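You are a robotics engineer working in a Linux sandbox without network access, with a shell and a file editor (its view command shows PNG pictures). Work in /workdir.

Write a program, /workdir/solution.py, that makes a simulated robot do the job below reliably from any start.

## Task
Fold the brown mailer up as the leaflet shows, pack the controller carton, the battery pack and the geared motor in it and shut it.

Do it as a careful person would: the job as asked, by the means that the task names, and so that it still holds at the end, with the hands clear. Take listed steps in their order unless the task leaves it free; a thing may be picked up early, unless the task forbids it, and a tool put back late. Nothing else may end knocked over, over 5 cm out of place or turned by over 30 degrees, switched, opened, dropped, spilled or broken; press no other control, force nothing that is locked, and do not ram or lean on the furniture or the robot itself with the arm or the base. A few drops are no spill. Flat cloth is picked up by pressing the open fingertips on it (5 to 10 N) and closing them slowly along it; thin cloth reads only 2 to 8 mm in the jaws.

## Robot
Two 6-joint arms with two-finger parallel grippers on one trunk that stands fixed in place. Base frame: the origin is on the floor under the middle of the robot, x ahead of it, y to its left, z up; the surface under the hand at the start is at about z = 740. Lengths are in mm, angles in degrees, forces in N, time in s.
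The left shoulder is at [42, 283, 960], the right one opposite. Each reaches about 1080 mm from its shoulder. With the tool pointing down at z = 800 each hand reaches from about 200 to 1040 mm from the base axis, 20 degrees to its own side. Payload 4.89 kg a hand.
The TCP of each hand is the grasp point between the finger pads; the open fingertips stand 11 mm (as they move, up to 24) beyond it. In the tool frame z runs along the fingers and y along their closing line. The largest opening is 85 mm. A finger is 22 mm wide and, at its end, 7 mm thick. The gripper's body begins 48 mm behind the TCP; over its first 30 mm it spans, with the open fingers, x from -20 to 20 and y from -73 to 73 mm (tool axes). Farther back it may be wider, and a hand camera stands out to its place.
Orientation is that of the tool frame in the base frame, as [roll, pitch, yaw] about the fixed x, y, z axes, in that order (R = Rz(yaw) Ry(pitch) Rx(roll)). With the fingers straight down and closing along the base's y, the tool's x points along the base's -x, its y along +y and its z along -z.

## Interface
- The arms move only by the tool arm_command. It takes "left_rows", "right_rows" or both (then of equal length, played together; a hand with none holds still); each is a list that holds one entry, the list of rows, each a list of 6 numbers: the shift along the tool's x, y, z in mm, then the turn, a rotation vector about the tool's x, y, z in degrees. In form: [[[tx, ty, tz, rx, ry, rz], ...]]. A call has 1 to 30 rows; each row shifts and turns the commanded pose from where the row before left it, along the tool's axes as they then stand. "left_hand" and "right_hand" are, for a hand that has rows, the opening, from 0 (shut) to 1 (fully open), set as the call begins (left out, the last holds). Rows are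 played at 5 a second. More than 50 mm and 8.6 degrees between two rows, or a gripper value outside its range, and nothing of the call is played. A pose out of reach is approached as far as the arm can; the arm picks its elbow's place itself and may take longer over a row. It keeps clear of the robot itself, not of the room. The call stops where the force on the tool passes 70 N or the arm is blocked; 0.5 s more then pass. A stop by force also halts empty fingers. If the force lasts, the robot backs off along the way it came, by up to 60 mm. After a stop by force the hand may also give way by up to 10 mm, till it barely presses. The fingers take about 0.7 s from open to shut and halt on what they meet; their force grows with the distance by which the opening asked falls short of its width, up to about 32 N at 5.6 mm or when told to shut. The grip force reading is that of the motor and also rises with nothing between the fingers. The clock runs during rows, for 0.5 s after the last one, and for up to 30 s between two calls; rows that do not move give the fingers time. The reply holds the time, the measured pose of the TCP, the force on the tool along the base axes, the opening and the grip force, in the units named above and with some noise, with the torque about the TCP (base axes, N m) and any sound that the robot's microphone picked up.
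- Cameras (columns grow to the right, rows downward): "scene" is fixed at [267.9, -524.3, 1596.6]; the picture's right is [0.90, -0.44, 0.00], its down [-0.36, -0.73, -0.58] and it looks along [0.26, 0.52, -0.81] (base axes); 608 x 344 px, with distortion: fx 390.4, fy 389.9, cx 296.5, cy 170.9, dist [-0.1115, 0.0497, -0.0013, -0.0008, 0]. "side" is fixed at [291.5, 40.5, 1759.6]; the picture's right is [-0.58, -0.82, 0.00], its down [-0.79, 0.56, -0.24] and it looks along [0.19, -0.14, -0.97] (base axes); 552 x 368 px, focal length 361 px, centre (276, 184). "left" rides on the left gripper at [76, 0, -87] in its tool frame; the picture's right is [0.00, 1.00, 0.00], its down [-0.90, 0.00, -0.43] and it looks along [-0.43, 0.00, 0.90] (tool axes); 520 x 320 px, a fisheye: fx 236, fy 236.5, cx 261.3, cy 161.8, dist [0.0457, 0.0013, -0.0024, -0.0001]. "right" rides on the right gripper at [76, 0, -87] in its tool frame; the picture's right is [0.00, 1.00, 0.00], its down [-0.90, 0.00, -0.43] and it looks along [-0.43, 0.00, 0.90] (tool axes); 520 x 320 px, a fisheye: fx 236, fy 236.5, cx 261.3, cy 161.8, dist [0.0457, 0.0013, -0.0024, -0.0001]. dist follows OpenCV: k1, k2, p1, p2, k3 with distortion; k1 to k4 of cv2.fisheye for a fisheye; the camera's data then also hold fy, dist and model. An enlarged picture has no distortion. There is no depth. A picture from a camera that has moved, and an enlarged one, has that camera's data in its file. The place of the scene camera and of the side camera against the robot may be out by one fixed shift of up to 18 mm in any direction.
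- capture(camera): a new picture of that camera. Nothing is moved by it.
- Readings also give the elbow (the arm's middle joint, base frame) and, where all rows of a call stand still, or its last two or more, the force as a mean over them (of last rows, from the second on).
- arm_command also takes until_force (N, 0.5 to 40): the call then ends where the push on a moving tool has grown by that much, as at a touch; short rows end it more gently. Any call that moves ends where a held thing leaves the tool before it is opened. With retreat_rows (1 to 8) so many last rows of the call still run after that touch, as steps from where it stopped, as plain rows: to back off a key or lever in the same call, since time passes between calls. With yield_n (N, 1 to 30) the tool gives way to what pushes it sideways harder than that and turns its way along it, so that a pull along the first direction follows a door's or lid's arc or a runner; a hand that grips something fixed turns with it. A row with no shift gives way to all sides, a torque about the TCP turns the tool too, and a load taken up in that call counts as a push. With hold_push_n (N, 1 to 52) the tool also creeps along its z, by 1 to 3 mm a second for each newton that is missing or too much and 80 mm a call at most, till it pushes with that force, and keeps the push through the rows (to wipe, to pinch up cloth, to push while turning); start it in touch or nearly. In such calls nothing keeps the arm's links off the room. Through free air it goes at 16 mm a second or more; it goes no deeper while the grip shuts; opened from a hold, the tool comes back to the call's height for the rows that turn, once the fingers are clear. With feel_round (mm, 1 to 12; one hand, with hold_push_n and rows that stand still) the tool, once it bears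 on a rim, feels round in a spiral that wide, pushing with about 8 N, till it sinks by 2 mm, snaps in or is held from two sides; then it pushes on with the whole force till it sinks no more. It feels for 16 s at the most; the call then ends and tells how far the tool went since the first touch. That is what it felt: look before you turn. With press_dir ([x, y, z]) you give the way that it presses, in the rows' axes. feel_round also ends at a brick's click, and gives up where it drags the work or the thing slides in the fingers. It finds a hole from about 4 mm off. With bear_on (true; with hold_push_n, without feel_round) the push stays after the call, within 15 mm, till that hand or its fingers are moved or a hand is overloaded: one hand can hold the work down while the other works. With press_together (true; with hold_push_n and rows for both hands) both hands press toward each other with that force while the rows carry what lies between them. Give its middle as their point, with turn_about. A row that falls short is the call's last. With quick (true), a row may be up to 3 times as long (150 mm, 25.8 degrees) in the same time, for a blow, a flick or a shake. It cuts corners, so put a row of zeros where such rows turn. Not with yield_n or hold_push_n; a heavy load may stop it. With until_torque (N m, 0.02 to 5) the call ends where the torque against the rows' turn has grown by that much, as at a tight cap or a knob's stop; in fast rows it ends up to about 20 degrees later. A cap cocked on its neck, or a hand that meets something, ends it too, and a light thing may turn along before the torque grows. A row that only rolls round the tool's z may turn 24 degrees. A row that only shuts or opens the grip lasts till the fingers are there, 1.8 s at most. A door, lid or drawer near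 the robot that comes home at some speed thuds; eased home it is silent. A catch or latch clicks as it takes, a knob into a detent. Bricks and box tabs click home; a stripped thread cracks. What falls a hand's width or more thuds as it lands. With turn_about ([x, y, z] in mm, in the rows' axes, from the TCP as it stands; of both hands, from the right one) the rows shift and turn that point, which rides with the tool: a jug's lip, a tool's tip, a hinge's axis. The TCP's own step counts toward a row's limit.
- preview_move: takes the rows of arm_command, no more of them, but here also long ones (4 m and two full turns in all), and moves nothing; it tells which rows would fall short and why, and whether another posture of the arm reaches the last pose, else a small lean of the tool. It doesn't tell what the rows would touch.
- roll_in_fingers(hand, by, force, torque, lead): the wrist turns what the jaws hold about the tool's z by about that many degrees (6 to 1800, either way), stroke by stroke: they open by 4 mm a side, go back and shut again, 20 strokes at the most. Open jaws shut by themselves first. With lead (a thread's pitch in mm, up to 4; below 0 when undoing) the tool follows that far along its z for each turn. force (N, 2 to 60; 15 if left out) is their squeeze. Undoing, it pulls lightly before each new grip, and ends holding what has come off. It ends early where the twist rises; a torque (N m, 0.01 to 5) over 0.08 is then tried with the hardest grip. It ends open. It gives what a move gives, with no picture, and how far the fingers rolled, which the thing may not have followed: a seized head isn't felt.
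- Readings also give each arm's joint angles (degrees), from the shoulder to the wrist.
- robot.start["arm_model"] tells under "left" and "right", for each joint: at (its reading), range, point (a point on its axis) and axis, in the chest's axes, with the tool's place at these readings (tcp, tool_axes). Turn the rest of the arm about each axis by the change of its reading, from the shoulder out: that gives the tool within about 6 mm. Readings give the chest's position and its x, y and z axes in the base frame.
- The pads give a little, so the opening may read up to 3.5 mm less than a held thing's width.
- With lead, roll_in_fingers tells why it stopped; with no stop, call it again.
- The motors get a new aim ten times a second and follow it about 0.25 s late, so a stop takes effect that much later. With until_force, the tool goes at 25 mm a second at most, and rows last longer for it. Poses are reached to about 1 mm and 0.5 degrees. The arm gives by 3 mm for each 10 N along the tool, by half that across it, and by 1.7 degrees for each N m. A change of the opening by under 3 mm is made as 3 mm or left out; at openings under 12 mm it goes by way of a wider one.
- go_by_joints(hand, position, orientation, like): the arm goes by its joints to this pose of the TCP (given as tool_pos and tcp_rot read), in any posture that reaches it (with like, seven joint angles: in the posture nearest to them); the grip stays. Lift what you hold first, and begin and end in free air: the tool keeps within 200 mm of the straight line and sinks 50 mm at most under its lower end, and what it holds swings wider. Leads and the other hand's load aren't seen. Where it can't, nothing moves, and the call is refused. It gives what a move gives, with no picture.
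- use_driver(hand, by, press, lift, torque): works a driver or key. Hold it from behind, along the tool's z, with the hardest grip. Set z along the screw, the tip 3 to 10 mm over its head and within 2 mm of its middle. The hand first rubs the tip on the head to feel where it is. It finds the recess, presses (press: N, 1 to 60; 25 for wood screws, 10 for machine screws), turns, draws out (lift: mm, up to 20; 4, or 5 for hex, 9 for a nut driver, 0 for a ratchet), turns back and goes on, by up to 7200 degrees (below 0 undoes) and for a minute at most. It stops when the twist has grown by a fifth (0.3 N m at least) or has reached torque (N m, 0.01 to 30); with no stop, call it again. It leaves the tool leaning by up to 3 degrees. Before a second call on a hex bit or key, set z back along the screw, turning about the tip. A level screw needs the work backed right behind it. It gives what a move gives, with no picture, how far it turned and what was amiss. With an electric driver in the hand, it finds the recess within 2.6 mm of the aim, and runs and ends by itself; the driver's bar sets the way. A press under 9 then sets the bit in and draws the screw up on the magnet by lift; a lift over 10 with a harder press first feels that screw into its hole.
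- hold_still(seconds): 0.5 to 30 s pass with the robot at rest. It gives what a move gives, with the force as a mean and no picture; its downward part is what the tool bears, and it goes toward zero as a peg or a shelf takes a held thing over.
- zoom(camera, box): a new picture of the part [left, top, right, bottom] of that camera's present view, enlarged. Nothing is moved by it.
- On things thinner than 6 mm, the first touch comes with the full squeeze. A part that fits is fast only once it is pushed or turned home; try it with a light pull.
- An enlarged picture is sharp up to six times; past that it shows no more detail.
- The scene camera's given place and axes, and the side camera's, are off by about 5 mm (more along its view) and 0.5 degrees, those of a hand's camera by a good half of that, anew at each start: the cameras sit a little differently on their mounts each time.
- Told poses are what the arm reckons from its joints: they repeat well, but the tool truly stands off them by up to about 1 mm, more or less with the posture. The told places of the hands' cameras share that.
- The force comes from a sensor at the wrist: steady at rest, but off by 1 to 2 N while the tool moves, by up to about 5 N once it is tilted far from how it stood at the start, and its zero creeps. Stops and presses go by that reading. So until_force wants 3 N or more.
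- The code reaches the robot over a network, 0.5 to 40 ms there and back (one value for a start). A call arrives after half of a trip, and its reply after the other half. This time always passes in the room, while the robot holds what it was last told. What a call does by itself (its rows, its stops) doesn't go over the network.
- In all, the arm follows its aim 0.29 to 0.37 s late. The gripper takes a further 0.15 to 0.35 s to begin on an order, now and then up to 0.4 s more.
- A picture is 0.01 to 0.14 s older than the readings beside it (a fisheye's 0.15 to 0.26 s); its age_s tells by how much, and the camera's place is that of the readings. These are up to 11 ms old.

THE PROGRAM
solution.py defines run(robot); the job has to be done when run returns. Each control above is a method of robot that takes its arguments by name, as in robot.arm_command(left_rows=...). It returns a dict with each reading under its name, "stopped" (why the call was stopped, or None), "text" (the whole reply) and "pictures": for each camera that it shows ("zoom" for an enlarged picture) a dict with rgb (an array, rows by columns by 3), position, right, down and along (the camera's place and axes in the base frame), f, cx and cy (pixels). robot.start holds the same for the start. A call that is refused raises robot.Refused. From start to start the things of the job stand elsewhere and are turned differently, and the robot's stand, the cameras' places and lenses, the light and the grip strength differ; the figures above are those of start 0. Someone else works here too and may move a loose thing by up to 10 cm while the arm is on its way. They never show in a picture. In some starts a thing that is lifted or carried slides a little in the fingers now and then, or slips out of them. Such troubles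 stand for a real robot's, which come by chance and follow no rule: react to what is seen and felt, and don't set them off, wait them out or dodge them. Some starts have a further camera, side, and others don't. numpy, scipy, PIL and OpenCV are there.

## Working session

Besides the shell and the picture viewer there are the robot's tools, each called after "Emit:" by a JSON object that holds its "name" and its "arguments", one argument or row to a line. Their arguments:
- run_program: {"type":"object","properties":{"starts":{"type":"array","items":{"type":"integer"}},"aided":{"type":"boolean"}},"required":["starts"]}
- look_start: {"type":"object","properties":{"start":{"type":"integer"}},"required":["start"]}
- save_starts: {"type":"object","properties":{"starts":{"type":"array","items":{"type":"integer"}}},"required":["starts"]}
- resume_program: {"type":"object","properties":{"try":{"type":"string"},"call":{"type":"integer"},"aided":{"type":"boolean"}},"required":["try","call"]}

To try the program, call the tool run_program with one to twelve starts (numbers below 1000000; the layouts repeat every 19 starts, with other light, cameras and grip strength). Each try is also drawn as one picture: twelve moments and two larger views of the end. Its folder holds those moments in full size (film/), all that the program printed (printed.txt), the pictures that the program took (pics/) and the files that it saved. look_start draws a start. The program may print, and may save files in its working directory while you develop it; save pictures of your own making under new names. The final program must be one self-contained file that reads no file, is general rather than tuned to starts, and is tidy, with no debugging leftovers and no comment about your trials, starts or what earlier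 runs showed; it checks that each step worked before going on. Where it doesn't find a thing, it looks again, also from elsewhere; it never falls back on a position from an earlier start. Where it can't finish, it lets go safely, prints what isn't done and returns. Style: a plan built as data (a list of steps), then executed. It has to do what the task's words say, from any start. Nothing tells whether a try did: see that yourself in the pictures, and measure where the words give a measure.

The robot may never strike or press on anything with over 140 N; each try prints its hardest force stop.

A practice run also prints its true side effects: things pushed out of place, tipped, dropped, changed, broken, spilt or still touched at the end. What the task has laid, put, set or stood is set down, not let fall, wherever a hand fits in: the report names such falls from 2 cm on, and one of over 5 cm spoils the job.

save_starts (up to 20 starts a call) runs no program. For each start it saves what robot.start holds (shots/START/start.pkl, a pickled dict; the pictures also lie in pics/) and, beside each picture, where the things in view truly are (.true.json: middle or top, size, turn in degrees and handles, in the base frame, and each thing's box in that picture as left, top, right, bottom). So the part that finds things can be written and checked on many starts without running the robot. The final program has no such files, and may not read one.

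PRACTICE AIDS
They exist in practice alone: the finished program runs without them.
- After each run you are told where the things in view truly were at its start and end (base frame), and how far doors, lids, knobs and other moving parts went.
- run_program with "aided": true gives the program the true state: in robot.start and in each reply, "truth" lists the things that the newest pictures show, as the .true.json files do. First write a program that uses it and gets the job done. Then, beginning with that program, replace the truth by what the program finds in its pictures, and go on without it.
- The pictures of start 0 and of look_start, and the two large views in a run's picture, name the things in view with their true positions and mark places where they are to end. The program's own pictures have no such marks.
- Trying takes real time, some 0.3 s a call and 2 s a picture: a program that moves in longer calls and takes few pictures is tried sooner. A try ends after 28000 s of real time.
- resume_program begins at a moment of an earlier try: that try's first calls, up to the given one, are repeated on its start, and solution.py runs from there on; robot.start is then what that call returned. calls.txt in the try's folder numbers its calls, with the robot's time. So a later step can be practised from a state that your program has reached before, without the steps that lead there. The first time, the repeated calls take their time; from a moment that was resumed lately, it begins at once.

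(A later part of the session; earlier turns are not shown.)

```bash
cd /workdir; sed -n 420,1244p solution.py | head -c 29000
```

```text
# ---------------------------------------------------------------- finding the parts

# Each part is known by one coloured patch on its top. "middle" leads from the patch to the part's middle.
# In the mailer a part is set down at "y" and then pushed sideways until the finger is at "push".
Part = namedtuple("Part", "name width colour patch middle y push")
CARTON = Part("controller carton", 50, lambda r, g, b: (b - r) / 0.8, (72, 17), (0, 16), -15, 10)
BATTERY = Part("battery pack", 33, lambda r, g, b: np.minimum(-g, 1.5) - abs(r - b) - 0.3, (69, 34), (0, 0), 25, 25)
MOTOR = Part("geared motor", 22.5, lambda r, g, b: (np.exp(g) - np.exp(b) - 0.1) / 0.55, (38, 23), (14, 0), 7.5, None)
PARTS = CARTON, BATTERY, MOTOR

MAP_STEP = 1.5
MAP = np.moveaxis(np.mgrid[170:1000:MAP_STEP, -680:680:MAP_STEP, TABLE + 16:TABLE + 17][..., 0], 0, -1)


def patches(colour, size):
    """Yield the centre, yaw and misfit of each clearly coloured patch of about that size."""
    for level in (0.3, 0.45, 0.6, 0.75, 0.9):
        mask = cv2.morphologyEx(np.uint8(colour > level), cv2.MORPH_CLOSE, np.ones((3, 3)))
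        mask = cv2.morphologyEx(mask, cv2.MORPH_OPEN, np.ones((3, 3)))
        for contour in cv2.findContours(mask, cv2.RETR_EXTERNAL, cv2.CHAIN_APPROX_NONE)[0]:
            centre, sides, yaw = cv2.minAreaRect(np.float32(contour[:, 0, ::-1]))
            misfit = abs(np.log((np.sort(sides)[::-1] + 0.5) * MAP_STEP / size)).sum()
            misfit += 2 * max(0, 0.9 - cv2.contourArea(contour) / (np.prod(sides) + 1))
            if misfit < 0.55 and np.percentile(cv2.getRectSubPix(colour, (9, 9), centre[::-1]), 80) > 0.55:
                yield np.array(centre), (yaw + 90 * (sides[0] < sides[1]) + 90) % 180 - 90, misfit


def sightings(view, mount):
    """Yield everything that looks like a part: the part, its frame and its misfit."""
    pixels = view.project(MAP.reshape(-1, 3), mount).reshape(*MAP.shape[:2], 2)
    tint = cv2.split(sample(view.tint, pixels))
    detail = cv2.blur(abs(tint[1] - cv2.blur(tint[1], (7, 7))) * (1 - sample(view.card, pixels)), (9, 9))
    for part in PARTS:
        for centre, yaw, misfit in patches(part.colour(*tint), part.patch):
            middle = rot(Z, yaw)[:2, :2] @ part.middle / MAP_STEP
            # The print on the carton and the can of the motor tell on which side of the patch the rest lies.
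            probe = centre + np.linspace((1.4, -1.4), (2.4, -2.4), 14)[..., None] * middle
            ahead, behind = sample(detail, probe[..., ::-1]).sum(axis=0)
            x, y = MAP[0, 0, :2] + (centre + middle * np.sign(ahead - behind)) * MAP_STEP
            yield part, on_table(x, y, yaw), misfit


# ---------------------------------------------------------------- front and back wall

def pinch(hand, what, thickness=CARD):
    hand.grip(0)
    expect(abs(hand.width - thickness) < 0.3 * thickness + 1.2, f"the {what} is not in the jaws")


def front_grip(z, y=45, x=-59):
    return tip((x, y, z), tool(-90, 0, 12))


def take_front_wall(hand, y=45):
    hand.go(front_grip(170, y + 50, -66), front_grip(95, y + 18, -66), grip=44)
    hand.go(front_grip(30, y + 4, -64), front_grip(9, y), mm=20)
    pinch(hand, "front wall")


def leave_front_wall(hand, y=45):
    hand.go(front_grip(8, y), mm=5)
    hand.go(*[front_grip(8, y)] * 3, front_grip(95, y + 18, -63), grip=36)


def lift_flap(hand, crease, out, length, y):
    """Raise a flat flap by the friction of a fingertip on its edge. Returns the felt error in X."""
    edge = (11 * out, 0, TIP)

    def at(r, z):
        return tip((crease + out * r, y, z), tool(-4, -2 * out), edge)

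    for _ in range(3):
        hand.go(at(length + 6, 70), grip=0)
        hand.go(at(length + 6, 6), mm=25)
        hand.go(at(length + 4, -1), mm=4)
        idle, r = hand.force[0], length - 2
        for _ in range(5):
            hand.go(at(r, -1), mm=2)
            push = out * (hand.force[0] - idle)
            if push > 11:
                break
            r -= min(3.5, (13 - push) / 2.5)
        error = out * (apply(hand.pose, edge)[0] - crease) - length
        arc = [(r - error + slack) * np.array(cs(angle)) for angle, slack in ((24, 1), (46, 0.5), (62, 0))]
        hand.go(at(r - 0.4, 7), mm=1.5)
        hand.go(*[at(error + dx, dz - 1) for dx, dz in arc])
        lifted = out * (hand.force[0] - idle) > 2.2
        hand.go(at(32, length + 6), at(length + 4, length + 4))
        if lifted:
            break
    return out * error


def fold_front_wall(job, _):
    """One hand holds the floor down; the other lifts the wall and bends it past upright, as it springs back."""
    hand = job.hand_at_front()
    if hand.other.distance(hand.other.world(pose([35, 200, 0]))) < 330:
        hand = hand.other
    holder, y = hand.other, -28

    def on_floor(z, y=30, x=35):
        return tip((x, y, z), tool(-90, 0, 35), (11, 0, TIP))

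    holder.go(on_floor(170, 120), on_floor(60), grip=0)
    holder.go(on_floor(8), mm=20)
    depth = -6 if job.attempt % 2 else -14
    holder.go(on_floor(depth), on_floor(depth, x=32), mm=4)
    expect(holder.force[2] > 10, "the floor is not under the finger")
    hand.go(tip((-130, 40, 170), tool(-4)))
    error = lift_flap(hand, -59, -1, 64.5, y) if job.folds["front wall"] < 18 else 0

    def at(x, z):
        return tip((x + error, y, z), tool(-4), (-11, 0, TIP))

    def arc(angle):
        return at(-59 - 45 * cs(angle)[0], 2.5 + 45 * cs(angle)[1])

    hand.go(at(-128, 70), at(-126, 8), at(-116, 12), at(-105, 26), at(-88, 38), at(-72, 43), at(-57, 45),
            *map(arc, (110, 125, 135, 141)))
    job.rig.wait(5)
    hand.go(arc(115), at(-80, 48), at(-100, 90), at(-100, 150))
    holder.go(on_floor(3), on_floor(20), on_floor(170, 120))


def fold_back_wall(job, _):
    """Lift the far end of the blank by the tuck flap and swing it over the back wall's crease."""
    holder, y = job.hand_at_front(), 30
    hand = holder.other
    take_front_wall(holder, y)
    holder.go(front_grip(-1, y), mm=4)
    hand.go(tip((230, 40, 170), tool(-4)))
    if job.folds["tuck flap"] < 18:
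        lift_flap(hand, 238.6, 1, 58, -y)

    def scoop(x, z):
        return tip((x, -y, z), tool(-90), finger(1, 64))

    def swing(wall, lid, lean=0):
        x, z = 65 * np.array(cs(wall)) + 114.6 * np.array(cs(wall + lid))
        return tip((59 + x, -y, 1.4 + z), tool(-90, -lean), (0, 0, TIP + 3.1))

    def on_flap(dy, z):
        return tip((-15, 146 + dy, z), tool(-90, 0, 35), (11, 0, tip_length(50)))

    hand.go(scoop(298, 70))
    hand.go(scoop(298, 40), scoop(298, 7), grip=64, mm=20)
    hand.go(scoop(289, 9), scoop(281, 18), scoop(270, 26), scoop(262, 22))
    hand.go(raised(swing(0, 0), 3), grip=30, mm=6)
    hand.go(swing(0, 0), grip=0)
    pinch(hand, "tuck flap")
    leave_front_wall(holder, y)
    holder.go(on_flap(20, 93), on_flap(5, 33), on_flap(0, 8), grip=50, mm=25)
    holder.go(on_flap(0, -8), mm=4)
    hand.go(swing(0, 12), *[swing(wall, 25) for wall in range(0, 91, 10)])
    hand.go(*[swing(*at) for at in ((100, 25, 8), (110, 25, 16), (120, 22, 24), (128, 20, 30), (134, 18, 33), (139, 17, 35))])
    job.rig.wait(5)
    hand.go(*[swing(*at) for at in ((128, 18, 28), (118, 14, 20), (108, 10, 12), (98, 6, 5), (88, 3), (84, 0))])
    hand.grip(40)
    job.rig.move({hand: [raised(swing(84, 0), 110)], holder: [on_flap(0, 3), on_flap(30, 60)]}, {})


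def slide_mailer(job, place):
    """Take the mailer by its front wall and slide it to one of the chosen places."""
    hand = job.hand_at_front()
    take_front_wall(hand)
    job.rig.frame = job.places[place]
    hand.go(front_grip(9), mm=20)
    expect(hand.width > CARD / 2, "the front wall has slipped out")
    leave_front_wall(hand)


# ---------------------------------------------------------------- ears and side walls

EAR_SWEEPS = (
    (tool(0, -12, 45), ((102, 141), (88, 139), (54, 134), (32, 120), (24, 97), (28.5, 78), (38, 60))),
    (tool(0, 10, 25), ((-92, 130), (-76, 130), (-52, 132), (-31, 122), (-19, 100), (-18.4, 80), (-27.7, 62))))


def fold_ears(job, hand):
    """Sweep the back ear and the front ear of one side in, while the other hand holds the front wall."""
    take_front_wall(hand.other)
    hand.other.go(front_grip(-1), mm=4)
    for lean, sweep in EAR_SWEEPS:
        path = [tip((x, y, 26), lean) for x, y in sweep]
        hand.go(pose([0, 60, 80]) @ path[0], pose([0, 25, 8]) @ path[0], path[0], grip=0)
        hand.go(*path[1:], mm=16)
        job.rig.wait(4)
        hand.go(*path[-2:2:-1], pose([0, 30, 20]) @ path[3], pose([0, 70, 80]) @ path[3], mm=20)
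    leave_front_wall(hand.other)


def upper(y, z, lean):
    """The open hand beside the mailer, placed by the tip of its inner, upper finger."""
    return tip((0, y, z), tool(0, -4, lean), finger(-1, 55))


def lower(y, z, lean=0, width=55):
    return tip((0, y, z), tool(0, -4, lean), finger(1, width))


RAISE_SIDE = [upper(173, 88, 40), upper(153, 100, 42), upper(131, 109, 44),
              upper(111, 112, 46), upper(92, 112, 48), upper(66, 102, 50)]


def get_under_side(job, hand, hold):
    """The other hand rolls the mailer, so that the side flap leaves the table and a finger fits under it."""
    def rolled(*angles):
        return [hinge(np.array([0, 94.0, 0]), X, -angle) @ hold for angle in angles]

    hand.go(upper(232, 130, 28), upper(232, 88, 28), grip=55)
    hand.other.go(*rolled(0, 7, 14, 20))
    hand.go(upper(215, 88, 30), upper(203, 100, 33), mm=10)
    job.rig.move({hand.other: rolled(15, 10, 5, 0),
                  hand: [upper(195, 103, 35), upper(189, 101, 37), upper(181, 95, 38), RAISE_SIDE[0]]}, {})
    hand.other.go(raised(hold, -9), mm=4)


def crease_side(job, hand):
    """Stand a side flap up once, so that it stays off the table when it has sprung back."""
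    take_front_wall(hand.other)
    get_under_side(job, hand, front_grip(9))
    hand.go(*RAISE_SIDE[1:5])
    job.rig.wait(2)
    hand.go(*RAISE_SIDE[3::-1], upper(200, 80, 36), upper(220, 150, 25))
    leave_front_wall(hand.other)


def wrap_side(job, hand):
    """Raise the side flap and roll it over the ears."""
    hand.go(*RAISE_SIDE[1:])
    expect(np.linalg.norm(hand.other.force[:2]) < 14 and hand.width < 60, "the side flap does not rise freely")
    hand.go(*[lower(95.4, 50, lean) for lean in (46, 40, 33, 26, 19, 12, 6, 0)])
    for width, z in ((44, 38), (32, 26), (26, 17)):
        hand.go(*[lower(95.2, z, 0, width)] * 2, grip=width)
    squeeze_side(job, hand)


def squeeze_side(job, hand):
    """Squeeze the side wall double and draw its tabs down into the slots."""
    def at(z):
        return lower(94.6, z, 0, 9.5)

    clicks = job.rig.clicks
    # The inner wall has to rise a little while its tabs slide over the floor.
    for z in (16, 20, 22, 24, 20, 26, 22, 28):
        hand.go(*[at(z)] * 6, grip=0)
        if hand.width < 11:
            break
    expect(6 < hand.width < 11, "the side wall does not close over the ears")
    top = hand.pose
    for depth in (15, 19, 22):
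        hand.go(raised(at(0), apply(top, MID)[2] - 1 - depth), mm=5)
        if job.rig.clicks > clicks:
            job.latched.add(hand)
        if hand in job.latched or hand.pose[2, 3] < top[2, 3] - 4:
            break
    hand.relax()
    hand.grip(30)
    hand.go(at(92))


def press_tabs_home(job, hand):
    """Press on the side wall. It stands 3 mm too high while its tabs rest on the floor."""
    def at(z):
        return tip((0, 88, z), tool(0, -4))

    hand.go(tip((-20, 130, 190), tool(-30, -4)))
    if job.attempt or hand not in job.latched:
        hand.go(lower(105, 100, 0, 36), grip=36)
        hand.go(lower(105, 38, 0, 36), lower(100, 25, 0, 36), mm=20)
        squeeze_side(job, hand)
    hand.go(at(100), at(90), at(90), at(75), grip=0)
    hand.go(at(56), mm=3)
    height = apply(hand.pose, MID)[2]
    hand.go(at(70), at(100))
    expect(64 < height < 68.5 + 0.3 * job.attempt, "the side wall's tabs are not in their slots")


def lean_lid_back(job, hand):
    """Bend the lid back, out of the way of the hands."""
    def at(angle):
        return tip((46 + 100 * cs(angle)[1], -15, 66 + 100 * cs(angle)[0]), tool(0, -10, 30))

    hand.go(tip((-15, 90, 180), tool(-30, -10, 20)), at(-30), grip=0)
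    hand.go(*map(at, (-15, 0, 15, 30, 42, 52)))
    job.rig.wait(2)
    hand.go(*map(at, (35, 15, -5, -25)))


def lock_first_side(job, hand):
    """The other hand holds front and back wall upright by their far ears while this side is wrapped."""
    holder = hand.other

    def ear_tips(z):
        return tip((0, 90.5, z), tool(0, -3), (0, 0, TIP - 15))

    def on_ears(x, z, width):
        return tip((x, 90, z), tool(-90), finger(0, width))

    def on_floor(z, y=0):
        return tip((-18, y, z), tool(-44, 3, 27.5), (11, 7, TIP))

    holder.go(tip((-30, 130, 190), tool(-45, -7)), ear_tips(110), grip=30)
    hand.go(on_ears(-25, 180, 76), on_ears(-20, 140, 76), on_ears(0, 100, 76), on_ears(4, 74, 76), grip=76)
    hand.go(on_ears(4, 63, 76), mm=4)
    hand.go(*[on_ears(2, 60, 54)] * 2, grip=54)
    hand.go(*[on_ears(0, 53, 36)] * 2, grip=36)
    holder.go(ear_tips(35), mm=25)
    pinch(holder, "pair of ears", 1.5 * CARD)
    hand.go(on_ears(0, 75, 36), on_ears(-25, 140, 36))
    holder.go(ear_tips(19), mm=4)
    lean_lid_back(job, hand)

    # The walls now lean in. Pulling the ears up by a few millimetres opens them for the inner wall.
    hand.go(on_floor(110, 45), on_floor(40, 12), on_floor(10), mm=25)
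    hand.go(on_floor(-21), mm=4)
    holder.relax()
    bottom = holder.pose[2, 3]
    for _ in range(12):
        missing = bottom + 6.3 - holder.pose[2, 3]
        if missing < 0.3:
            break
        holder.go(raised(holder.local(holder.aim), min(4, 1.2 * missing)), mm=4)
    holder.go(raised(holder.pose, -1), mm=4)
    hand.go(on_floor(10), on_floor(40, 12), on_floor(110, 45), tip((-10, 200, 170), tool(0, -4, 25)), mm=25)

    hand.go(upper(240, 120, 36), upper(235, 66, 42), grip=55)
    hand.go(upper(196, 58, 42), upper(182, 72, 41), RAISE_SIDE[0], mm=15)
    wrap_side(job, hand)
    holder.grip(30)
    holder.go(ear_tips(125))


def lock_second_side(job, hand):
    """The other hand holds the mailer by its locked side while this side is wrapped."""
    holder = hand.other

    def on_wall(z):
        return tip((0, 90, z), tool(0, -4))

    holder.go(tip((-20, 130, 190), tool(-30, -4)), on_wall(100), on_wall(70), on_wall(32), grip=36)
    pinch(holder, "locked side wall", 9.5)
    get_under_side(job, hand, on_wall(32))
    wrap_side(job, hand)
    holder.relax()
    holder.grip(36)
    holder.go(on_wall(110))


# ---------------------------------------------------------------- the parts

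CLOSEST = 270                               # how near the wrist can come to the arm's first axis at table height


def over(hand, frame, z, width):
    return hand.beside(frame, tip((0, 0, z), tool(), finger(0, width)))


def grasp_frame(hand, place):
    """A part's frame, leaned about the closing line as far as it takes to keep the wrist off the shoulder."""
    frames = [place @ pose([0, 0, 0.15 * abs(lean)], rot(Y, lean)) for lean in (0, 10, -10, 20, -20, 30, -30)]
    return max(frames, key=lambda frame: min(CLOSEST, hand.distance(frame @ pose(260 * Z))))


def round_the_lid(p, z, width):
    """Waypoints from a point on the table to the side of the mailer, clear of its lid and wings."""
    y = math.copysign(max(240, abs(p[1])), p[1])
    return [tip((x, y, z), tool(), finger(0, width)) for x in (p[0], -10)] if p[0] > 20 and abs(p[1]) > 60 else []


def approach(job, part):
    """Bring a hand above a part, until a close look shows the part below it. Returns that hand."""
    for _ in range(4):
        hand = job.hand_for(part)
        aimed = grasp_frame(hand, job.parts[part])
        hand.go(over(hand, aimed, 270, 85), over(hand, aimed, 135, 85), grip=85)
        missing = job.spot([part], job.look(hand))
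        if not missing and np.linalg.norm((job.parts[part] - aimed)[:2, 3]) < 30:
            return hand
        hand.go(over(hand, aimed, 270, 85))
        job.find_parts(missing)
    raise Trouble(f"the {part.name} is not below the hand")


def pick(job, hand, part):
    """Take a part across its short side."""
    def at(z):
        return over(hand, grasp_frame(hand, job.parts[part]), z, part.width)

    hand.go(at(90), at(32), grip=min(85, part.width + 34))
    hand.go(at(5), mm=5, until_force=8)
    expect(hand.pose[2, 3] < tip_length(part.width) + 9, f"a finger has come down on the {part.name}")
    hand.grip(0, 5)
    expect(abs(hand.width - part.width) < 4.5, f"the {part.name} is not in the jaws")
    job.carried = hand, part
    carry(job, at(35))


def carry(job, *path):
    hand, part = job.carried
    for target in path:
        hand.go(target, carrying=True)
        expect(hand.width > part.width - 6, f"the {part.name} has slipped out")


def set_down(job):
    """Lower the carried part until it touches, and let go of it."""
    hand, part = job.carried
    hand.go(raised(hand.pose, tip_length(part.width) + 2 - hand.pose[2, 3]), mm=3, until_force=5)
    hand.grip(part.width + 9, 3)
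    job.carried = None
    hand.go(raised(hand.pose, 30))


def lay_aside(job, hand, part):
    """Move a part, turned as it is, to a free spot beside the workplace."""
    spot = job.free_spot(part)
    there = spot @ inv(job.parts[part]) @ grasp_frame(hand, job.parts[part])
    pick(job, hand, part)
    carry(job, over(hand, there, 35, part.width), over(hand, there, 12, part.width))
    set_down(job)
    job.parts[part] = spot
    hand.go(raised(hand.pose, 200))


def make_room(job, _):
    """Lay aside the parts that the mailer would meet on its way to the workplace."""
    for part in PARTS:
        if job.in_the_way(job.parts[part]):
            lay_aside(job, approach(job, part), part)
            job.stand_back()


def pack(job, part):
    """Set a part down near the middle, where the gripper has room, and push it over to its place."""
    def at(y, z, width=part.width):
        return tip((4, y, z), tool(), finger(0, width))

    hand = approach(job, part)
    if hand.distance(job.parts[part]) < CLOSEST:
        lay_aside(job, hand, part)
        hand = approach(job, part)
    y = hand.side * part.y
    if not job.is_packed(part):
        pick(job, hand, part)
        start = hand.pose[:3, 3]
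        if abs(start[1]) > 100:
            side = math.copysign(165, start[1])
            carry(job, *round_the_lid(start, 35, part.width), at(side, 35), at(side, 92))
        else:
            carry(job, raised(hand.pose, 57))
        carry(job, at(y, 92), at(y, 16))
        set_down(job)
        if part.push:
            away = math.copysign(1, y)
            behind = y - away * (part.width / 2 + 18)
            hand.go(*[at(behind, 35, 0)] * 4, at(behind, 9, 0), grip=0)
            hand.go(at(away * part.push, 9, 0), mm=6)
            hand.go(at(away * (part.push - 8), 12, 0), at(behind, 60, 0))
    hand.go(at(y, 135, 85))
    hand.grip(85)
    missing = job.spot([part], job.look(hand))
    hand.go(at(y, 260, 85))
    job.find_parts(missing)
    expect(job.is_packed(part), f"the {part.name} is not in the mailer")


def check_contents(job, _):
    """Look into the mailer, and fetch whatever is not in it."""
    job.find_parts(PARTS, job.look())
    for part in PARTS:
        if not job.is_packed(part):
            pack(job, part)


# ---------------------------------------------------------------- wings, tuck flap and lid

NOSE = np.array([(x, side * y, z) for x in (-11, 11) for side in (-1, 1) for y, z in ((7, 0), (12.5, -8))])


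def on_lid(opening, along, y=0, inward=0):
    """A point of the lid, which stands open by that angle."""
    c, s = cs(opening)
    return np.array([60.3 - along * c - inward * s, y, 66.4 + along * s - inward * c])


def lid_grip(opening, along=104.6, bend=0):
    """The pose that pinches the lid's end or, farther along, the bent tuck flap."""
    beyond = max(0, along - 114.6)
    p = on_lid(opening, along - beyond + beyond * cs(bend)[0], 40, beyond * cs(bend)[1])
    return tip(p, tool(-90, opening - 90 - bend))


def take_lid(job, hand):
    opening = job.lid_opening
    hand.go(pose([0, 100, 0]) @ lid_grip(opening, 120), grip=80)
    hand.go(lid_grip(opening, 120), lid_grip(opening), mm=25)
    pinch(hand, "lid")
    return opening


def fold_wing(job, hand):
    """The other hand holds the lid upright while this one bends the wing in."""
    holder = hand.other

    def on_wing(angle, gap=0, higher=0):
        c, s = cs(angle)
        normal = on_lid(88, 0, s, -c) - on_lid(88, 0)
        R = tool(0, np.interp(angle, [0, 60, 150], [12, 5, -16]), 28)
        reach = gap + 1.4 - (NOSE @ R.T @ normal).min()
        return tip(on_lid(88, 76 + higher, 82 + 38 * c, 38 * s) + reach * normal, R)

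    opening = take_lid(job, holder)
    holder.go(*map(lid_grip, np.linspace(opening, 88, 5)), lid_grip(88, 101))
    hand.go(tip((60, 240, 200), tool(0, 5, 28)), on_wing(0, 22, 70), on_wing(0, 22), grip=0)
    hand.go(*map(on_wing, (*range(0, 136, 15), 146, 155)))
    job.rig.wait(4)
    hand.go(*map(on_wing, (140, 120, 100, 85, 70)), on_wing(70, 50, 20), tip((0, 240, 200), tool(0, 0, 20)))
    holder.go(*map(lid_grip, np.linspace(88, 108, 4)))
    holder.go(*[lid_grip(108)] * 3, lid_grip(108, 135), pose([0, 100, 0]) @ lid_grip(108, 135), grip=60)


def on_rim(z, dy=0):
    return tip((-25, 88.5 + dy, z), tool(-90, 0, 20), (-11, 0, TIP))


def hold_rim(hand):
    hand.go(on_rim(150, 30), on_rim(78), grip=0)
    hand.go(on_rim(60), mm=4)
    expect(hand.force[2] > 10, "the side wall is not under the finger")


def leave_rim(hand):
    hand.go(on_rim(75), on_rim(150, 30))


def fold_tuck_flap(job, hand):
    """Pinch the flap and bend it over, while the other hand holds the mailer down by its rim."""
    opening = take_lid(job, hand)
    hand.go(*map(lid_grip, np.linspace(opening, 103, 3)))
    hold_rim(hand.other)
    hand.go(*[lid_grip(103)] * 3, lid_grip(103, 134), grip=16)
    pinch(hand, "tuck flap")
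    hand.go(*[lid_grip(103 + 30 * k, 134, 105 * k) for k in np.linspace(0, 1, 10)])
    hand.go(*[lid_grip(110 + 23 * k, 134, 52 + 53 * k) for k in np.linspace(1, 0, 5)])
    hand.go(*[lid_grip(110, 134, 52)] * 3, lid_grip(110, 200, 52), grip=30)
    leave_rim(hand.other)


LID_PUSHES = [(105, 20, 20), *((opening, 25, 20) for opening in (95, 85, 76, 70, 65)), (58, 26, 23), (52, 28, 26), (46, 30, 28)]
FLAP_STEERS = [(46, 62, 36, 36), (46, 80, 40, 33), (45, 97, 40, 31), *((opening, 112, 40, 30) for opening in (43, 34, 28, 23))]


def shut_lid(job, hand):
    """One finger pushes the lid down while the other steers the tuck flap in behind the front wall."""
    def heel(opening, from_end, lean, width, gap=0):
        return tip(on_lid(opening, 114.6 - from_end, 15, -1.4 - gap), tool(-90, lean), finger(1, width))

    def straddle(opening, bend, from_end, down_flap):
        c, s = cs(bend)
        back = on_lid(opening, 114.6 - from_end, 15, -1.4)
        front = on_lid(opening, 114.6 + down_flap * c + 1.4 * s, 15, down_flap * s - 1.4 * c)
        width = np.linalg.norm(back - front)
        lean = math.degrees(math.atan2(front[2] - back[2], back[0] - front[0]))
        hand.go(*[tip((back + front) / 2, tool(-90, lean), finger(0, width))] * 2, grip=width)
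        expect(np.linalg.norm(hand.force) < 15, "the lid jams")

    hold_rim(hand.other)
    start = max(job.lid_opening, 60)
    hand.go(raised(heel(start, 15, 12, 85, 20), 100), heel(start, 15, 20, 85, 20), grip=85)
    if job.lid_opening > 22:
        hand.go(*[heel(*push, 85) for push in LID_PUSHES if push[0] < start])
        hand.go(*[heel(46, 30, 28, 64)] * 2, grip=64)
        for stage in FLAP_STEERS:
            straddle(*stage)
    hand.go(*[heel(22, 40, -12, 60)] * 2, grip=60)
    for opening, lean in ((14, -6), (7, 0)):
        hand.go(heel(opening, 36, lean, 60))
        expect(np.linalg.norm(hand.force) < 15, "the lid jams")
    hand.go(heel(-3, 36, 4, 60), mm=4)
    job.rig.wait(3)
    hand.go(raised(hand.pose, 80))
    leave_rim(hand.other)


# ---------------------------------------------------------------- the job

LOOKOUT = tip((0, 160, 310), tool(-90, 0, 22))
ABOVE = pose([20, 165, 350], tool())
HIGH = pose([0, 190, 470], tool(0, 4))
ATTEMPTS = 5


class Job:
    """What is known of the mailer and the parts, and the looks that keep it up to date."""

    def __init__(self, robot):
        self.rig = Rig(robot)
        self.state = np.zeros(31)
        self.expected = dict.fromkeys(FOLDS, (0, 15))
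        self.places = {}
        self.parts = {}
        self.latched = set()
        self.carried = None
        self.attempt = 0

    @property
    def mailer(self):
        return on_table(*self.state[PLACE])

    @property
    def folds(self):
        return dict(zip(FOLDS, self.state[ANGLES]))

    @property
    def lid_opening(self):
        return 180 - self.folds["back wall"] - self.folds["lid"]

    def choose_places(self):
        """Where to slide the mailer: first clear of what stands behind it, then where both hands reach all round."""
        x, y, yaw = flat(self.mailer)
        table_front = apply(self.mailer, [(-121, 112, 0), (-121, -112, 0), (-54, 227, 0), (-54, -227, 0)])[:, 0].min()
        x, y = x - np.clip((x - 330) / 4, 30, 80), np.clip(0.8 * y, -75, 75)
        work_x = max(np.clip(x, 440, 540), table_front + 55)
        leeway = np.clip(1.1 * (610 - work_x), 20, 90)
        self.places = {"drawn back": on_table(x, y, np.clip(yaw, -18, 18)),
                       "between the hands": on_table(work_x, np.clip(y, -leeway, leeway), 0)}

    def in_the_way(self, place):
        """Whether a part that lies there would touch the mailer, or be awkward to reach behind it."""
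        found, drawn, work = map(flat, (self.mailer, *self.places.values()))
        for start, end, length in ((found, drawn, 340), (drawn, work, 290)):
            for share in np.linspace(0.1, 1, 10):
                x, y, _ = apply(inv(on_table(*start + share * (end - start))), place[:3, 3])
                if -110 < x < 110 and abs(y) < 270 or 0 < x < length and abs(y) < 185:
                    return True
        return False

    def free_spot(self, part):
        here = self.parts[part][:3, 3]
        side = np.sign(apply(inv(self.mailer), here)[1])
        x, y, _ = flat(self.places["between the hands"])
        spots = [on_table(x + dx, y + side * dy, flat(self.parts[part])[2])
                 for dx in (-40, 20, 80, 140, 200) for dy in (290, 340, 390, 440)]
        spots = [spot for spot in spots
                 if not self.in_the_way(spot) and abs((spot - self.mailer)[1, 3]) < 520
                 and all(np.linalg.norm((spot - at)[:2, 3]) > 110 for other, at in self.parts.items() if other != part)]
        expect(spots, f"there is no room for the {part.name}")
        return min(spots, key=lambda spot: np.linalg.norm(spot[:3, 3] - here))

    def hand_at_front(self):
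        """The hand that the front wall is turned to."""
        _, y, yaw = flat(self.mailer)
        return self.rig.hands["right" if yaw + 0.05 * y > 0 else "left"]

    def hand_for(self, part):
        return self.rig.hands["left" if (self.parts[part] - self.mailer)[1, 3] > 0 else "right"]

    def is_packed(self, part):
        x, y, _ = apply(inv(self.mailer), self.parts[part][:3, 3])
        return abs(x) < 50 and abs(y) < 75

    @property
    def station(self):
        x, y, _ = flat(self.rig.frame)
        return on_table(np.clip(x, 430, 640), np.clip(y, -100, 100), 0)

    def stand_back(self, stance=LOOKOUT, station=None, grip=0):
        hands, station = self.rig.hands.values(), self.station if station is None else station
        self.rig.move({hand: [hand.beside(station, stance)] * 3 for hand in hands}, dict.fromkeys(hands, grip))

    def look(self, *hands):
        self.rig.wait(0.5)
        names = [hand.name for hand in hands] or self.rig.hands
        return [View(name, self.rig.robot.capture(camera=name)["pictures"][name]) for name in names]

    def look_from(self, stance, station=None):
        self.stand_back(stance, station)
        return self.look()

    def survey(self):
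        """Find the flat blank, and learn from it how the two cameras sit on their mounts."""
        for x in (430, 620, 520, 430):
            views = self.look_from(HIGH, on_table(x, 0, 0))
            self.state, agreement = settle_on_card(views, search_table(views, self.state), np.zeros(16), MOUNT_SPREAD)
            if agreement > 0.6:
                self.rig.frame = self.mailer
                views += self.look_from(ABOVE) + self.look_from(LOOKOUT)
                guess = np.r_[self.state[PLACE], np.zeros(28)]
                self.state, agreement = fit_edges(views, self.state, guess, np.r_[30, 30, 15, np.zeros(16), MOUNT_SPREAD])
                if agreement > 0.85:
                    self.rig.frame = self.mailer
                    self.choose_places()
                    return self.find_parts(PARTS, views[:
```

```bash
cd /workdir; sed -n '/return self.find_parts(PARTS, views\[:/,$p' solution.py; echo ------; grep -n -i "left the tool\|thud" runs/071_start111/calls.txt | cut -c1-260 | head -20; ls runs/071_start111/pics | tail -30 | head -30 | tr '\n' ' '
```

```text
                    return self.find_parts(PARTS, views[:2])
            self.state[:] = 0
        raise Trouble("the flat mailer is not to be found")

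    def see_mailer(self, wanted):
        """Find the mailer with the wanted folds made, half made or not made."""
        before, _ = np.array([self.expected[fold] for fold in FOLDS]).T
        after, slack = np.array([wanted.get(fold, self.expected[fold]) for fold in FOLDS]).T
        for attempt, shift in enumerate(((0, 0, 0), (0, 0, 0), (-40, 0, 50), (0, 0, 0))):
            views, fits = self.look_from(pose(shift) @ LOOKOUT), []
            for share in (1, 0.5, 0) if wanted else (1,):
                guess = np.r_[flat(self.rig.frame), before + share * (after - before), self.state[19:]]
                spread = np.where((share < 1) & (abs(after - before) > 5), 10, slack / 3 + 3 * (attempt > 1))
                state, agreement = settle_on_card(views, search_table(views, guess) if attempt % 2 else guess, spread)
                fits.append((overlap(views, state) + 30 * (share == 1), agreement, state))
            _, agreement, state = max(fits, key=lambda fit: fit[0])
            if agreement > 0.7:
                self.state = state
                self.rig.frame = self.mailer
                return
        raise Trouble("the mailer is not to be made out")

    def spot(self, parts, views):
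        """Note where these parts are in the pictures. Returns those that are not in them."""
        def doubt(sighting):
            part, frame, misfit = sighting
            return misfit + min(0.5, np.linalg.norm((frame - self.parts.get(part, frame))[:2, 3]) / 600)

        seen = [sighting for view in views for sighting in sightings(view, self.state[MOUNT[view.name]])]
        best = {part: frame for part, frame, _ in sorted(seen, key=doubt, reverse=True) if part in parts}
        self.parts.update(best)
        return [part for part in parts if part not in best]

    def find_parts(self, parts, views=()):
        x, y, _ = flat(self.station)
        missing = self.spot(parts, views)
        for dx, dy in ((50, 0), (-20, 110), (-20, -110), (130, 0)):
            if missing:
                missing = self.spot(missing, self.look_from(HIGH, on_table(x + dx, y / 2 + dy, 0)))
        self.stand_back()
        expect(not missing, "not to be found: " + ", ".join(part.name for part in missing))

    def let_go(self):
        """Put down or release whatever is held, and draw both hands back along their fingers."""
        for hand in [*self.rig.hands.values()] * 2:
            with suppress(Trouble, self.rig.robot.Refused):
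                if hand.pose[2, 3] < 270:
                    hand.relax()
                    if self.carried and self.carried[0] is hand and hand.width > self.carried[1].width - 6:
                        set_down(self)
                    if 1.5 < hand.width < 20:
                        hand.grip(hand.width + 22)
                    back = hand.pose @ pose([0, 0, -70])
                    hand.go(back, mm=25)
                    hand.go(back, back, raised(back, max(0, 280 - back[2, 3])), grip=85, mm=25)
        self.carried = None
        with suppress(Trouble, self.rig.robot.Refused):
            self.stand_back(grip=85)

    def faults(self, step):
        """What the last look shows to be amiss after a step."""
        faults = [f"the {fold} stands at {self.folds[fold]:.0f} degrees"
                  for fold, (angle, slack) in step.folds.items() if abs(self.folds[fold] - angle) > slack + 3]
        if step.subject in self.places and max(abs(flat(inv(self.places[step.subject]) @ self.mailer)) / (25, 25, 8)) > 1:
            faults.append("the mailer has not arrived")
        return faults

    def carry_out(self, step):
        """Try a step until it is seen to be done. Folds count as made when they stand, whatever happened on the way."""
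        for self.attempt in range(ATTEMPTS):
            troubles = []
            try:
                step.action(self, self.rig.hands.get(step.subject, step.subject))
            except (Trouble, self.rig.robot.Refused) as trouble:
                troubles.append(trouble)
                self.let_go()
            self.see_mailer(step.folds)
            faults = self.faults(step)
            for complaint in troubles + faults:
                print(f"{step.name}: {complaint}")
            if not faults and (step.folds or not troubles):
                self.expected.update(step.folds)
                return
        raise Trouble(f"{ATTEMPTS} attempts have failed")


def ears(side, slack):
    return {f"{side} front ear": (87, slack), f"{side} back ear": (87, slack)}


def locked(side, walls, slack):
    return {f"{side} outer wall": (89.5, 3), f"{side} wall top": (92.5, 3), f"{side} inner wall": (86.5, 3),
            "front wall": (walls, slack), "back wall": (walls, slack), **ears(side, 3)}


# Each step names the folds that it leaves behind: their angle, and by how much they may be off.
Step = namedtuple("Step", "name action subject folds")
PLAN = [
    Step("fold the front wall up", fold_front_wall, None, {"front wall": (79, 18)}),
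    Step("clear the way", make_room, None, {}),
    Step("draw the mailer back", slide_mailer, "drawn back", {}),
    Step("fold the back wall up", fold_back_wall, None, {"back wall": (73, 15), "lid": (12, 24)}),
    Step("slide the mailer between the hands", slide_mailer, "between the hands", {}),
    Step("fold the right ears in", fold_ears, "right", ears("right", 27)),
    Step("fold the left ears in", fold_ears, "left", ears("left", 27)),
    Step("crease the left side", crease_side, "left", {"left outer wall": (42, 15)}),
    Step("lock the left side wall", lock_first_side, "left", {**locked("left", 87, 6), "lid": (-28, 30)}),
    Step("press the left tabs home", press_tabs_home, "left", {}),
    Step("lock the right side wall", lock_second_side, "right", locked("right", 89, 3)),
    Step("press the right tabs home", press_tabs_home, "right", {}),
    Step("pack the controller carton", pack, CARTON, {}),
    Step("pack the battery pack", pack, BATTERY, {}),
    Step("pack the geared motor", pack, MOTOR, {}),
    Step("check the contents", check_contents, None, {}),
    Step("fold the left wing in", fold_wing, "left", {"left lid wing": (88, 21), "lid": (-17, 30)}),
    Step("fold the right wing in", fold_wing, "right", {"right lid wing": (88, 21)}),
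    Step("fold the tuck flap", fold_tuck_flap, "left", {"tuck flap": (51, 18)}),
    Step("shut the lid", shut_lid, "left", {"lid": (91, 6), "tuck flap": (88, 15), "back wall": (91, 3)}),
]


def run(robot):
    job, remaining = Job(robot), list(PLAN)
    try:
        job.survey()
        while remaining:
            job.carry_out(remaining[0])
            remaining.pop(0)
        print("The mailer is packed and shut.")
    except Exception as trouble:
        job.let_go()
        print(f"Stopped: {trouble}. Not done: {', '.join(step.name for step in remaining)}.")
------
396_left.json 396_left.png 401_left.json 401_left.png 402_right.json 402_right.png 404_left.json 404_left.png 405_right.json 405_right.png 409_left.json 409_left.png 410_right.json 410_right.png 424_left.json 424_left.png 425_right.json 425_right.png 439_left.json 439_left.png 440_right.json 440_right.png 456_left.json 456_left.png 457_right.json 457_right.png 481_left.json 481_left.png 482_right.json 482_right.png 
```

View /workdir/runs/071_start111/film.png

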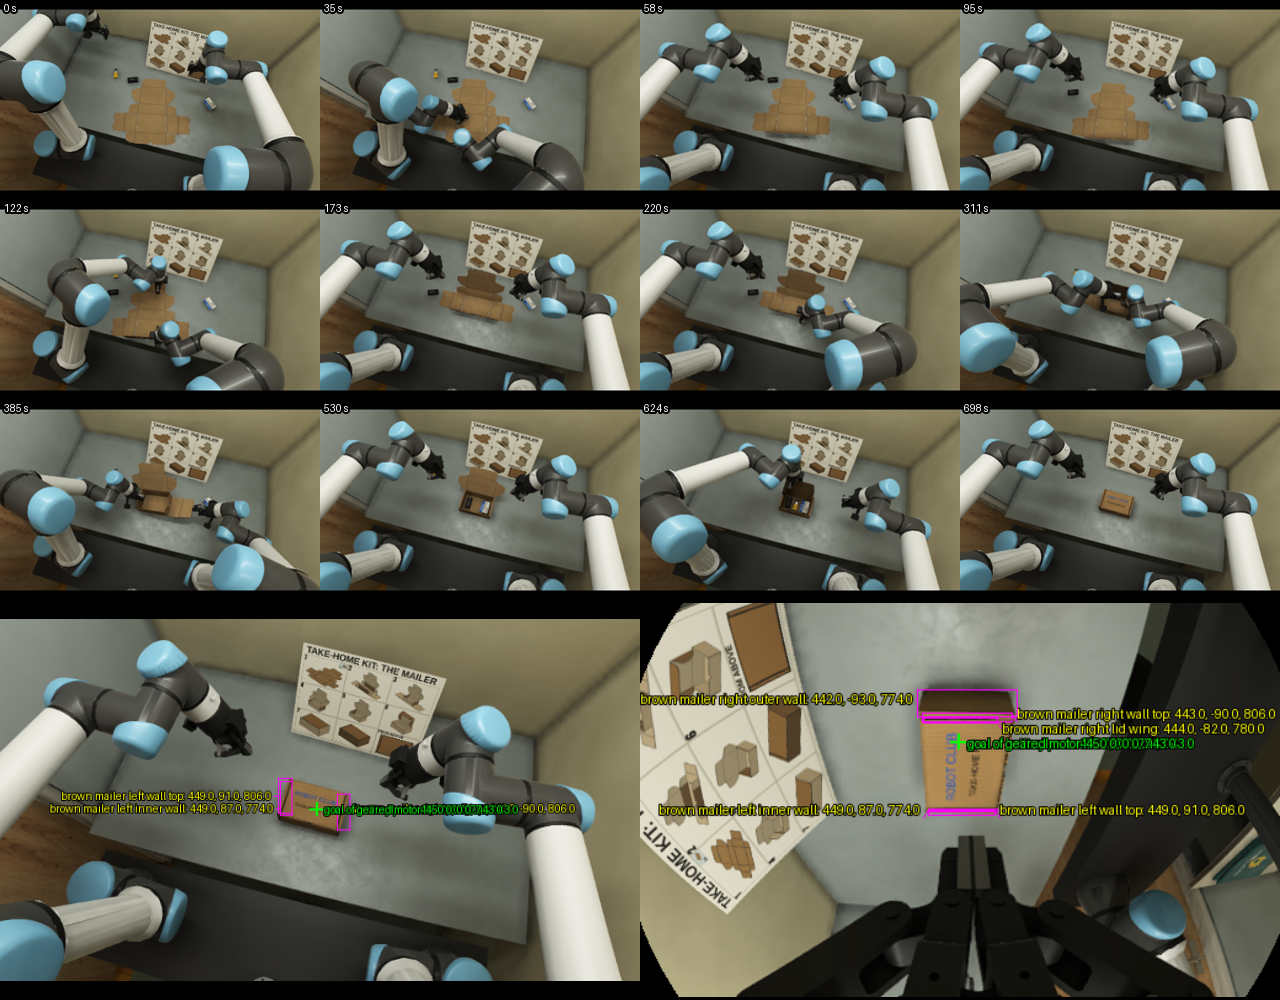

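Emit:
{"name": "run_program", "arguments": {
  "starts": [4021,17733,52310,90417,123456,208881,314159,427002,555121,640077,777310,902345]
}}

```text
start 4021: the program ran to its end; ended at 635 s after 379 calls; force stops 0; side effects: none; picture: runs/072_start4021/film.png
truly, at the start (base frame, mm): brown mailer middle [372.0, -113.0, 741.0], turned -114.0 degrees; controller carton middle [408.0, -372.0, 749.0], turned 76.0 degrees; brown mailer inside top [376.0, -115.0, 743.0], turned -114.0 degrees; battery pack middle [298.0, 217.0, 749.0], turned -87.0 degrees; geared motor middle [463.0, 233.0, 749.0], turned 22.0 degrees; brown mailer tuck flap middle [616.0, -224.0, 741.0], turned to -0.0 degrees (shut 90.0, open 0.0); brown mailer lid middle [538.0, -188.0, 741.0], turned to -0.0 degrees (shut 90.0, open 0.0); brown mailer right lid wing middle [494.0, -285.0, 741.0], turned to 0.0 degrees (shut 90.0, open 0.0); brown mailer left inner wall middle [454.0, 66.0, 741.0], turned to 0.0 degrees (shut 90.0, open 0.0); brown mailer left lid wing middle [582.0, -92.0, 741.0], turned to 0.0 degrees (shut 90.0, open 0.0); leaflet middle [787.0, -83.0, 873.0], turned -88.0 degrees; brown mailer back wall middle [456.0, -151.0, 741.0], turned to -0.0 degrees (shut 90.0, open 0.0); brown mailer right back ear middle [407.0, -256.0, 741.0], turned to 0.0 degrees (shut 90.0, open 0.0); brown mailer left wall top middle [439.0, 34.0, 741.0], turned to 0.0 degrees (shut 90.0, open 0.0); brown mailer left outer wall middle [425.0, 2.0, 741.0], turned to -0.0 degrees (shut 90.0, open 0.0); brown mailer left back ear middle [503.0, -45.0, 741.0], turned to 0.0 degrees (shut 90.0, open 0.0)
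truly, at the end (base frame, mm): brown mailer middle [444.0, -76.0, 741.0], turned -91.0 degrees; controller carton middle [445.0, -124.0, 752.0], turned -2.0 degrees; brown mailer inside top [448.0, -76.0, 743.0], turned -91.0 degrees; battery pack middle [452.0, -22.0, 752.0], turned 0.0 degrees; geared motor middle [446.0, -68.0, 752.0], turned -1.0 degrees; brown mailer right wall top middle [443.0, -166.0, 806.0], turned to 93.6 degrees (shut 90.0, open 0.0); brown mailer left wall top middle [445.0, 14.0, 806.0], turned to 91.9 degrees (shut 90.0, open 0.0); brown mailer right lid wing middle [444.0, -158.0, 780.0], turned to 89.1 degrees (shut 90.0, open 0.0); brown mailer left lid wing middle [445.0, 7.0, 780.0], turned to 89.1 degrees (shut 90.0, open 0.0); brown mailer right outer wall middle [443.0, -169.0, 774.0], turned to 89.6 degrees (shut 90.0, open 0.0); brown mailer left outer wall middle [445.0, 18.0, 774.0], turned to 89.6 degrees (shut 90.0, open 0.0); brown mailer right inner wall middle [443.0, -162.0, 774.0], turned to 85.7 degrees (shut 90.0, open 0.0); brown mailer left inner wall middle [445.0, 11.0, 774.0], turned to 87.5 degrees (shut 90.0, open 0.0); brown mailer right front ear middle [410.0, -166.0, 773.0], turned to 89.5 degrees (shut 90.0, open 0.0); brown mailer left front ear middle [412.0, 15.0, 773.0], turned to 89.5 degrees (shut 90.0, open 0.0); brown mailer right back ear middle [475.0, -166.0, 772.0], turned to 89.5 degrees (shut 90.0, open 0.0)
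truly, parts that move: brown mailer tuck flap turns from 90 (shut) to 0 (open) degrees: -0 at the start, -31.8 to 110.1 on the way, 88.4 at the end; brown mailer lid turns from 90 (shut) to 0 (open) degrees: -0 at the start, -54.3 to 91.2 on the way, 91.2 at the end; brown mailer right lid wing turns from 90 (shut) to 0 (open) degrees: 0 at the start, -0.2 to 153.3 on the way, 89.1 at the end; brown mailer left inner wall turns from 90 (shut) to 0 (open) degrees: 0 at the start, 0 to 110.3 on the way, 87.5 at the end; brown mailer left lid wing turns from 90 (shut) to 0 (open) degrees: 0 at the start, -0.6 to 151 on the way, 89.1 at the end; brown mailer back wall turns from 90 (shut) to 0 (open) degrees: -0 at the start, -0.2 to 136.3 on the way, 91.1 at the end; brown mailer right back ear turns from 90 (shut) to 0 (open) degrees: 0 at the start, -1.2 to 149.1 on the way, 89.5 at the end; brown mailer left wall top turns from 90 (shut) to 0 (open) degrees: 0 at the start, 0 to 99 on the way, 91.9 at the end
The mailer is packed and shut.

start 17733: the program ran to its end; ended at 643 s after 383 calls; force stops 0; side effects: none; picture: runs/072_start17733/film.png
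truly, at the start (base frame, mm): brown mailer middle [403.0, -55.0, 741.0], turned -74.0 degrees; controller carton middle [661.0, -279.0, 749.0], turned 69.0 degrees; brown mailer inside top [407.0, -54.0, 743.0], turned -74.0 degrees; battery pack middle [555.0, 349.0, 749.0], turned -87.0 degrees; geared motor middle [498.0, 257.0, 749.0], turned -45.0 degrees; brown mailer right lid wing middle [608.0, -105.0, 741.0], turned to 0.0 degrees (shut 90.0, open 0.0); brown mailer right back ear middle [522.0, -141.0, 741.0], turned to 0.0 degrees (shut 90.0, open 0.0); brown mailer right inner wall middle [459.0, -244.0, 741.0], turned to 0.0 degrees (shut 90.0, open 0.0); brown mailer right wall top middle [449.0, -210.0, 741.0], turned to 0.0 degrees (shut 90.0, open 0.0); brown mailer right outer wall middle [439.0, -176.0, 741.0], turned to -0.0 degrees (shut 90.0, open 0.0); leaflet middle [842.0, -4.0, 873.0], turned -90.0 degrees; brown mailer left lid wing middle [548.0, 98.0, 741.0], turned to 0.0 degrees (shut 90.0, open 0.0); brown mailer lid middle [577.0, -4.0, 741.0], turned to -0.0 degrees (shut 90.0, open 0.0); brown mailer tuck flap middle [660.0, 20.0, 741.0], turned to -0.0 degrees (shut 90.0, open 0.0); brown mailer left back ear middle [457.0, 82.0, 741.0], turned to 0.0 degrees (shut 90.0, open 0.0); brown mailer back wall middle [491.0, -29.0, 741.0], turned to -0.0 degrees (shut 90.0, open 0.0)
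truly, at the end (base frame, mm): brown mailer middle [447.0, -46.0, 741.0], turned -90.0 degrees; controller carton middle [449.0, -93.0, 752.0], turned -1.0 degrees; brown mailer inside top [451.0, -46.0, 743.0], turned -90.0 degrees; battery pack middle [456.0, 8.0, 752.0], turned 2.0 degrees; geared motor middle [450.0, -38.0, 752.0], turned 0.0 degrees; brown mailer left wall top middle [446.0, 44.0, 806.0], turned to 91.7 degrees (shut 90.0, open 0.0); brown mailer right wall top middle [448.0, -136.0, 806.0], turned to 93.6 degrees (shut 90.0, open 0.0); brown mailer left lid wing middle [447.0, 36.0, 780.0], turned to 89.1 degrees (shut 90.0, open 0.0); brown mailer right lid wing middle [448.0, -128.0, 780.0], turned to 89.3 degrees (shut 90.0, open 0.0); brown mailer left outer wall middle [446.0, 48.0, 774.0], turned to 89.6 degrees (shut 90.0, open 0.0); brown mailer right outer wall middle [448.0, -139.0, 774.0], turned to 89.6 degrees (shut 90.0, open 0.0); brown mailer left inner wall middle [446.0, 40.0, 774.0], turned to 87.6 degrees (shut 90.0, open 0.0); brown mailer right inner wall middle [448.0, -132.0, 774.0], turned to 85.8 degrees (shut 90.0, open 0.0); brown mailer left front ear middle [413.0, 44.0, 773.0], turned to 89.5 degrees (shut 90.0, open 0.0); brown mailer right front ear middle [415.0, -136.0, 773.0], turned to 89.5 degrees (shut 90.0, open 0.0); brown mailer left back ear middle [478.0, 44.0, 772.0], turned to 89.5 degrees (shut 90.0, open 0.0)
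truly, parts that move: brown mailer right lid wing turns from 90 (shut) to 0 (open) degrees: 0 at the start, 0 to 155.7 on the way, 89.3 at the end; brown mailer right back ear turns from 90 (shut) to 0 (open) degrees: 0 at the start, -1.6 to 148.7 on the way, 89.8 at the end; brown mailer right inner wall turns from 90 (shut) to 0 (open) degrees: 0 at the start, 0 to 108.8 on the way, 85.8 at the end; brown mailer right wall top turns from 90 (shut) to 0 (open) degrees: 0 at the start, 0 to 99.5 on the way, 93.6 at the end; brown mailer right outer wall turns from 90 (shut) to 0 (open) degrees: -0 at the start, -0.2 to 90.4 on the way, 89.6 at the end; brown mailer left lid wing turns from 90 (shut) to 0 (open) degrees: 0 at the start, 0 to 152.2 on the way, 89.1 at the end; brown mailer lid turns from 90 (shut) to 0 (open) degrees: -0 at the start, -54.8 to 91.1 on the way, 91.1 at the end; brown mailer tuck flap turns from 90 (shut) to 0 (open) degrees: -0 at the start, -32.2 to 110.3 on the way, 88.5 at the end
The mailer is packed and shut.

start 52310: the program ran to its end; ended at 645 s after 379 calls; force stops 0; side effects: none; picture: runs/072_start52310/film.png
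truly, at the start (base frame, mm): brown mailer middle [387.0, 27.0, 741.0], turned -78.0 degrees; controller carton middle [409.0, -316.0, 749.0], turned -175.0 degrees; brown mailer inside top [391.0, 28.0, 743.0], turned -78.0 degrees; battery pack middle [375.0, 324.0, 749.0], turned 152.0 degrees; geared motor middle [430.0, 424.0, 749.0], turned -87.0 degrees; brown mailer right back ear middle [499.0, -68.0, 741.0], turned to 0.0 degrees (shut 90.0, open 0.0); brown mailer right lid wing middle [587.0, -39.0, 741.0], turned to 0.0 degrees (shut 90.0, open 0.0); brown mailer right wall top middle [421.0, -131.0, 741.0], turned to 0.0 degrees (shut 90.0, open 0.0); brown mailer right inner wall middle [428.0, -166.0, 741.0], turned to 0.0 degrees (shut 90.0, open 0.0); brown mailer right outer wall middle [413.0, -96.0, 741.0], turned to -0.0 degrees (shut 90.0, open 0.0); brown mailer left lid wing middle [544.0, 169.0, 741.0], turned to 0.0 degrees (shut 90.0, open 0.0); brown mailer back wall middle [477.0, 46.0, 741.0], turned to -0.0 degrees (shut 90.0, open 0.0); brown mailer lid middle [565.0, 65.0, 741.0], turned to -0.0 degrees (shut 90.0, open 0.0); brown mailer left back ear middle [452.0, 160.0, 741.0], turned to 0.0 degrees (shut 90.0, open 0.0); brown mailer tuck flap middle [649.0, 82.0, 741.0], turned to -0.0 degrees (shut 90.0, open 0.0); brown mailer right front ear middle [323.0, -105.0, 741.0], turned to -0.0 degrees (shut 90.0, open 0.0)
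truly, at the end (base frame, mm): brown mailer left wall top middle [447.0, 104.0, 806.0], turned to 91.7 degrees (shut 90.0, open 0.0); brown mailer right wall top middle [442.0, -76.0, 806.0], turned to 91.9 degrees (shut 90.0, open 0.0); brown mailer left lid wing middle [448.0, 96.0, 780.0], turned to 89.1 degrees (shut 90.0, open 0.0); brown mailer right lid wing middle [443.0, -69.0, 780.0], turned to 89.1 degrees (shut 90.0, open 0.0); brown mailer left outer wall middle [448.0, 107.0, 774.0], turned to 89.6 degrees (shut 90.0, open 0.0); brown mailer right outer wall middle [442.0, -80.0, 774.0], turned to 89.6 degrees (shut 90.0, open 0.0); brown mailer left inner wall middle [447.0, 100.0, 774.0], turned to 87.6 degrees (shut 90.0, open 0.0); brown mailer right inner wall middle [442.0, -73.0, 774.0], turned to 87.5 degrees (shut 90.0, open 0.0); brown mailer lid middle [445.0, 14.0, 804.0], turned to 91.1 degrees (shut 90.0, open 0.0); brown mailer front wall middle [385.0, 15.0, 774.0], turned to 89.2 degrees (shut 90.0, open 0.0); brown mailer back wall middle [503.0, 12.0, 774.0], turned to 91.2 degrees (shut 90.0, open 0.0)
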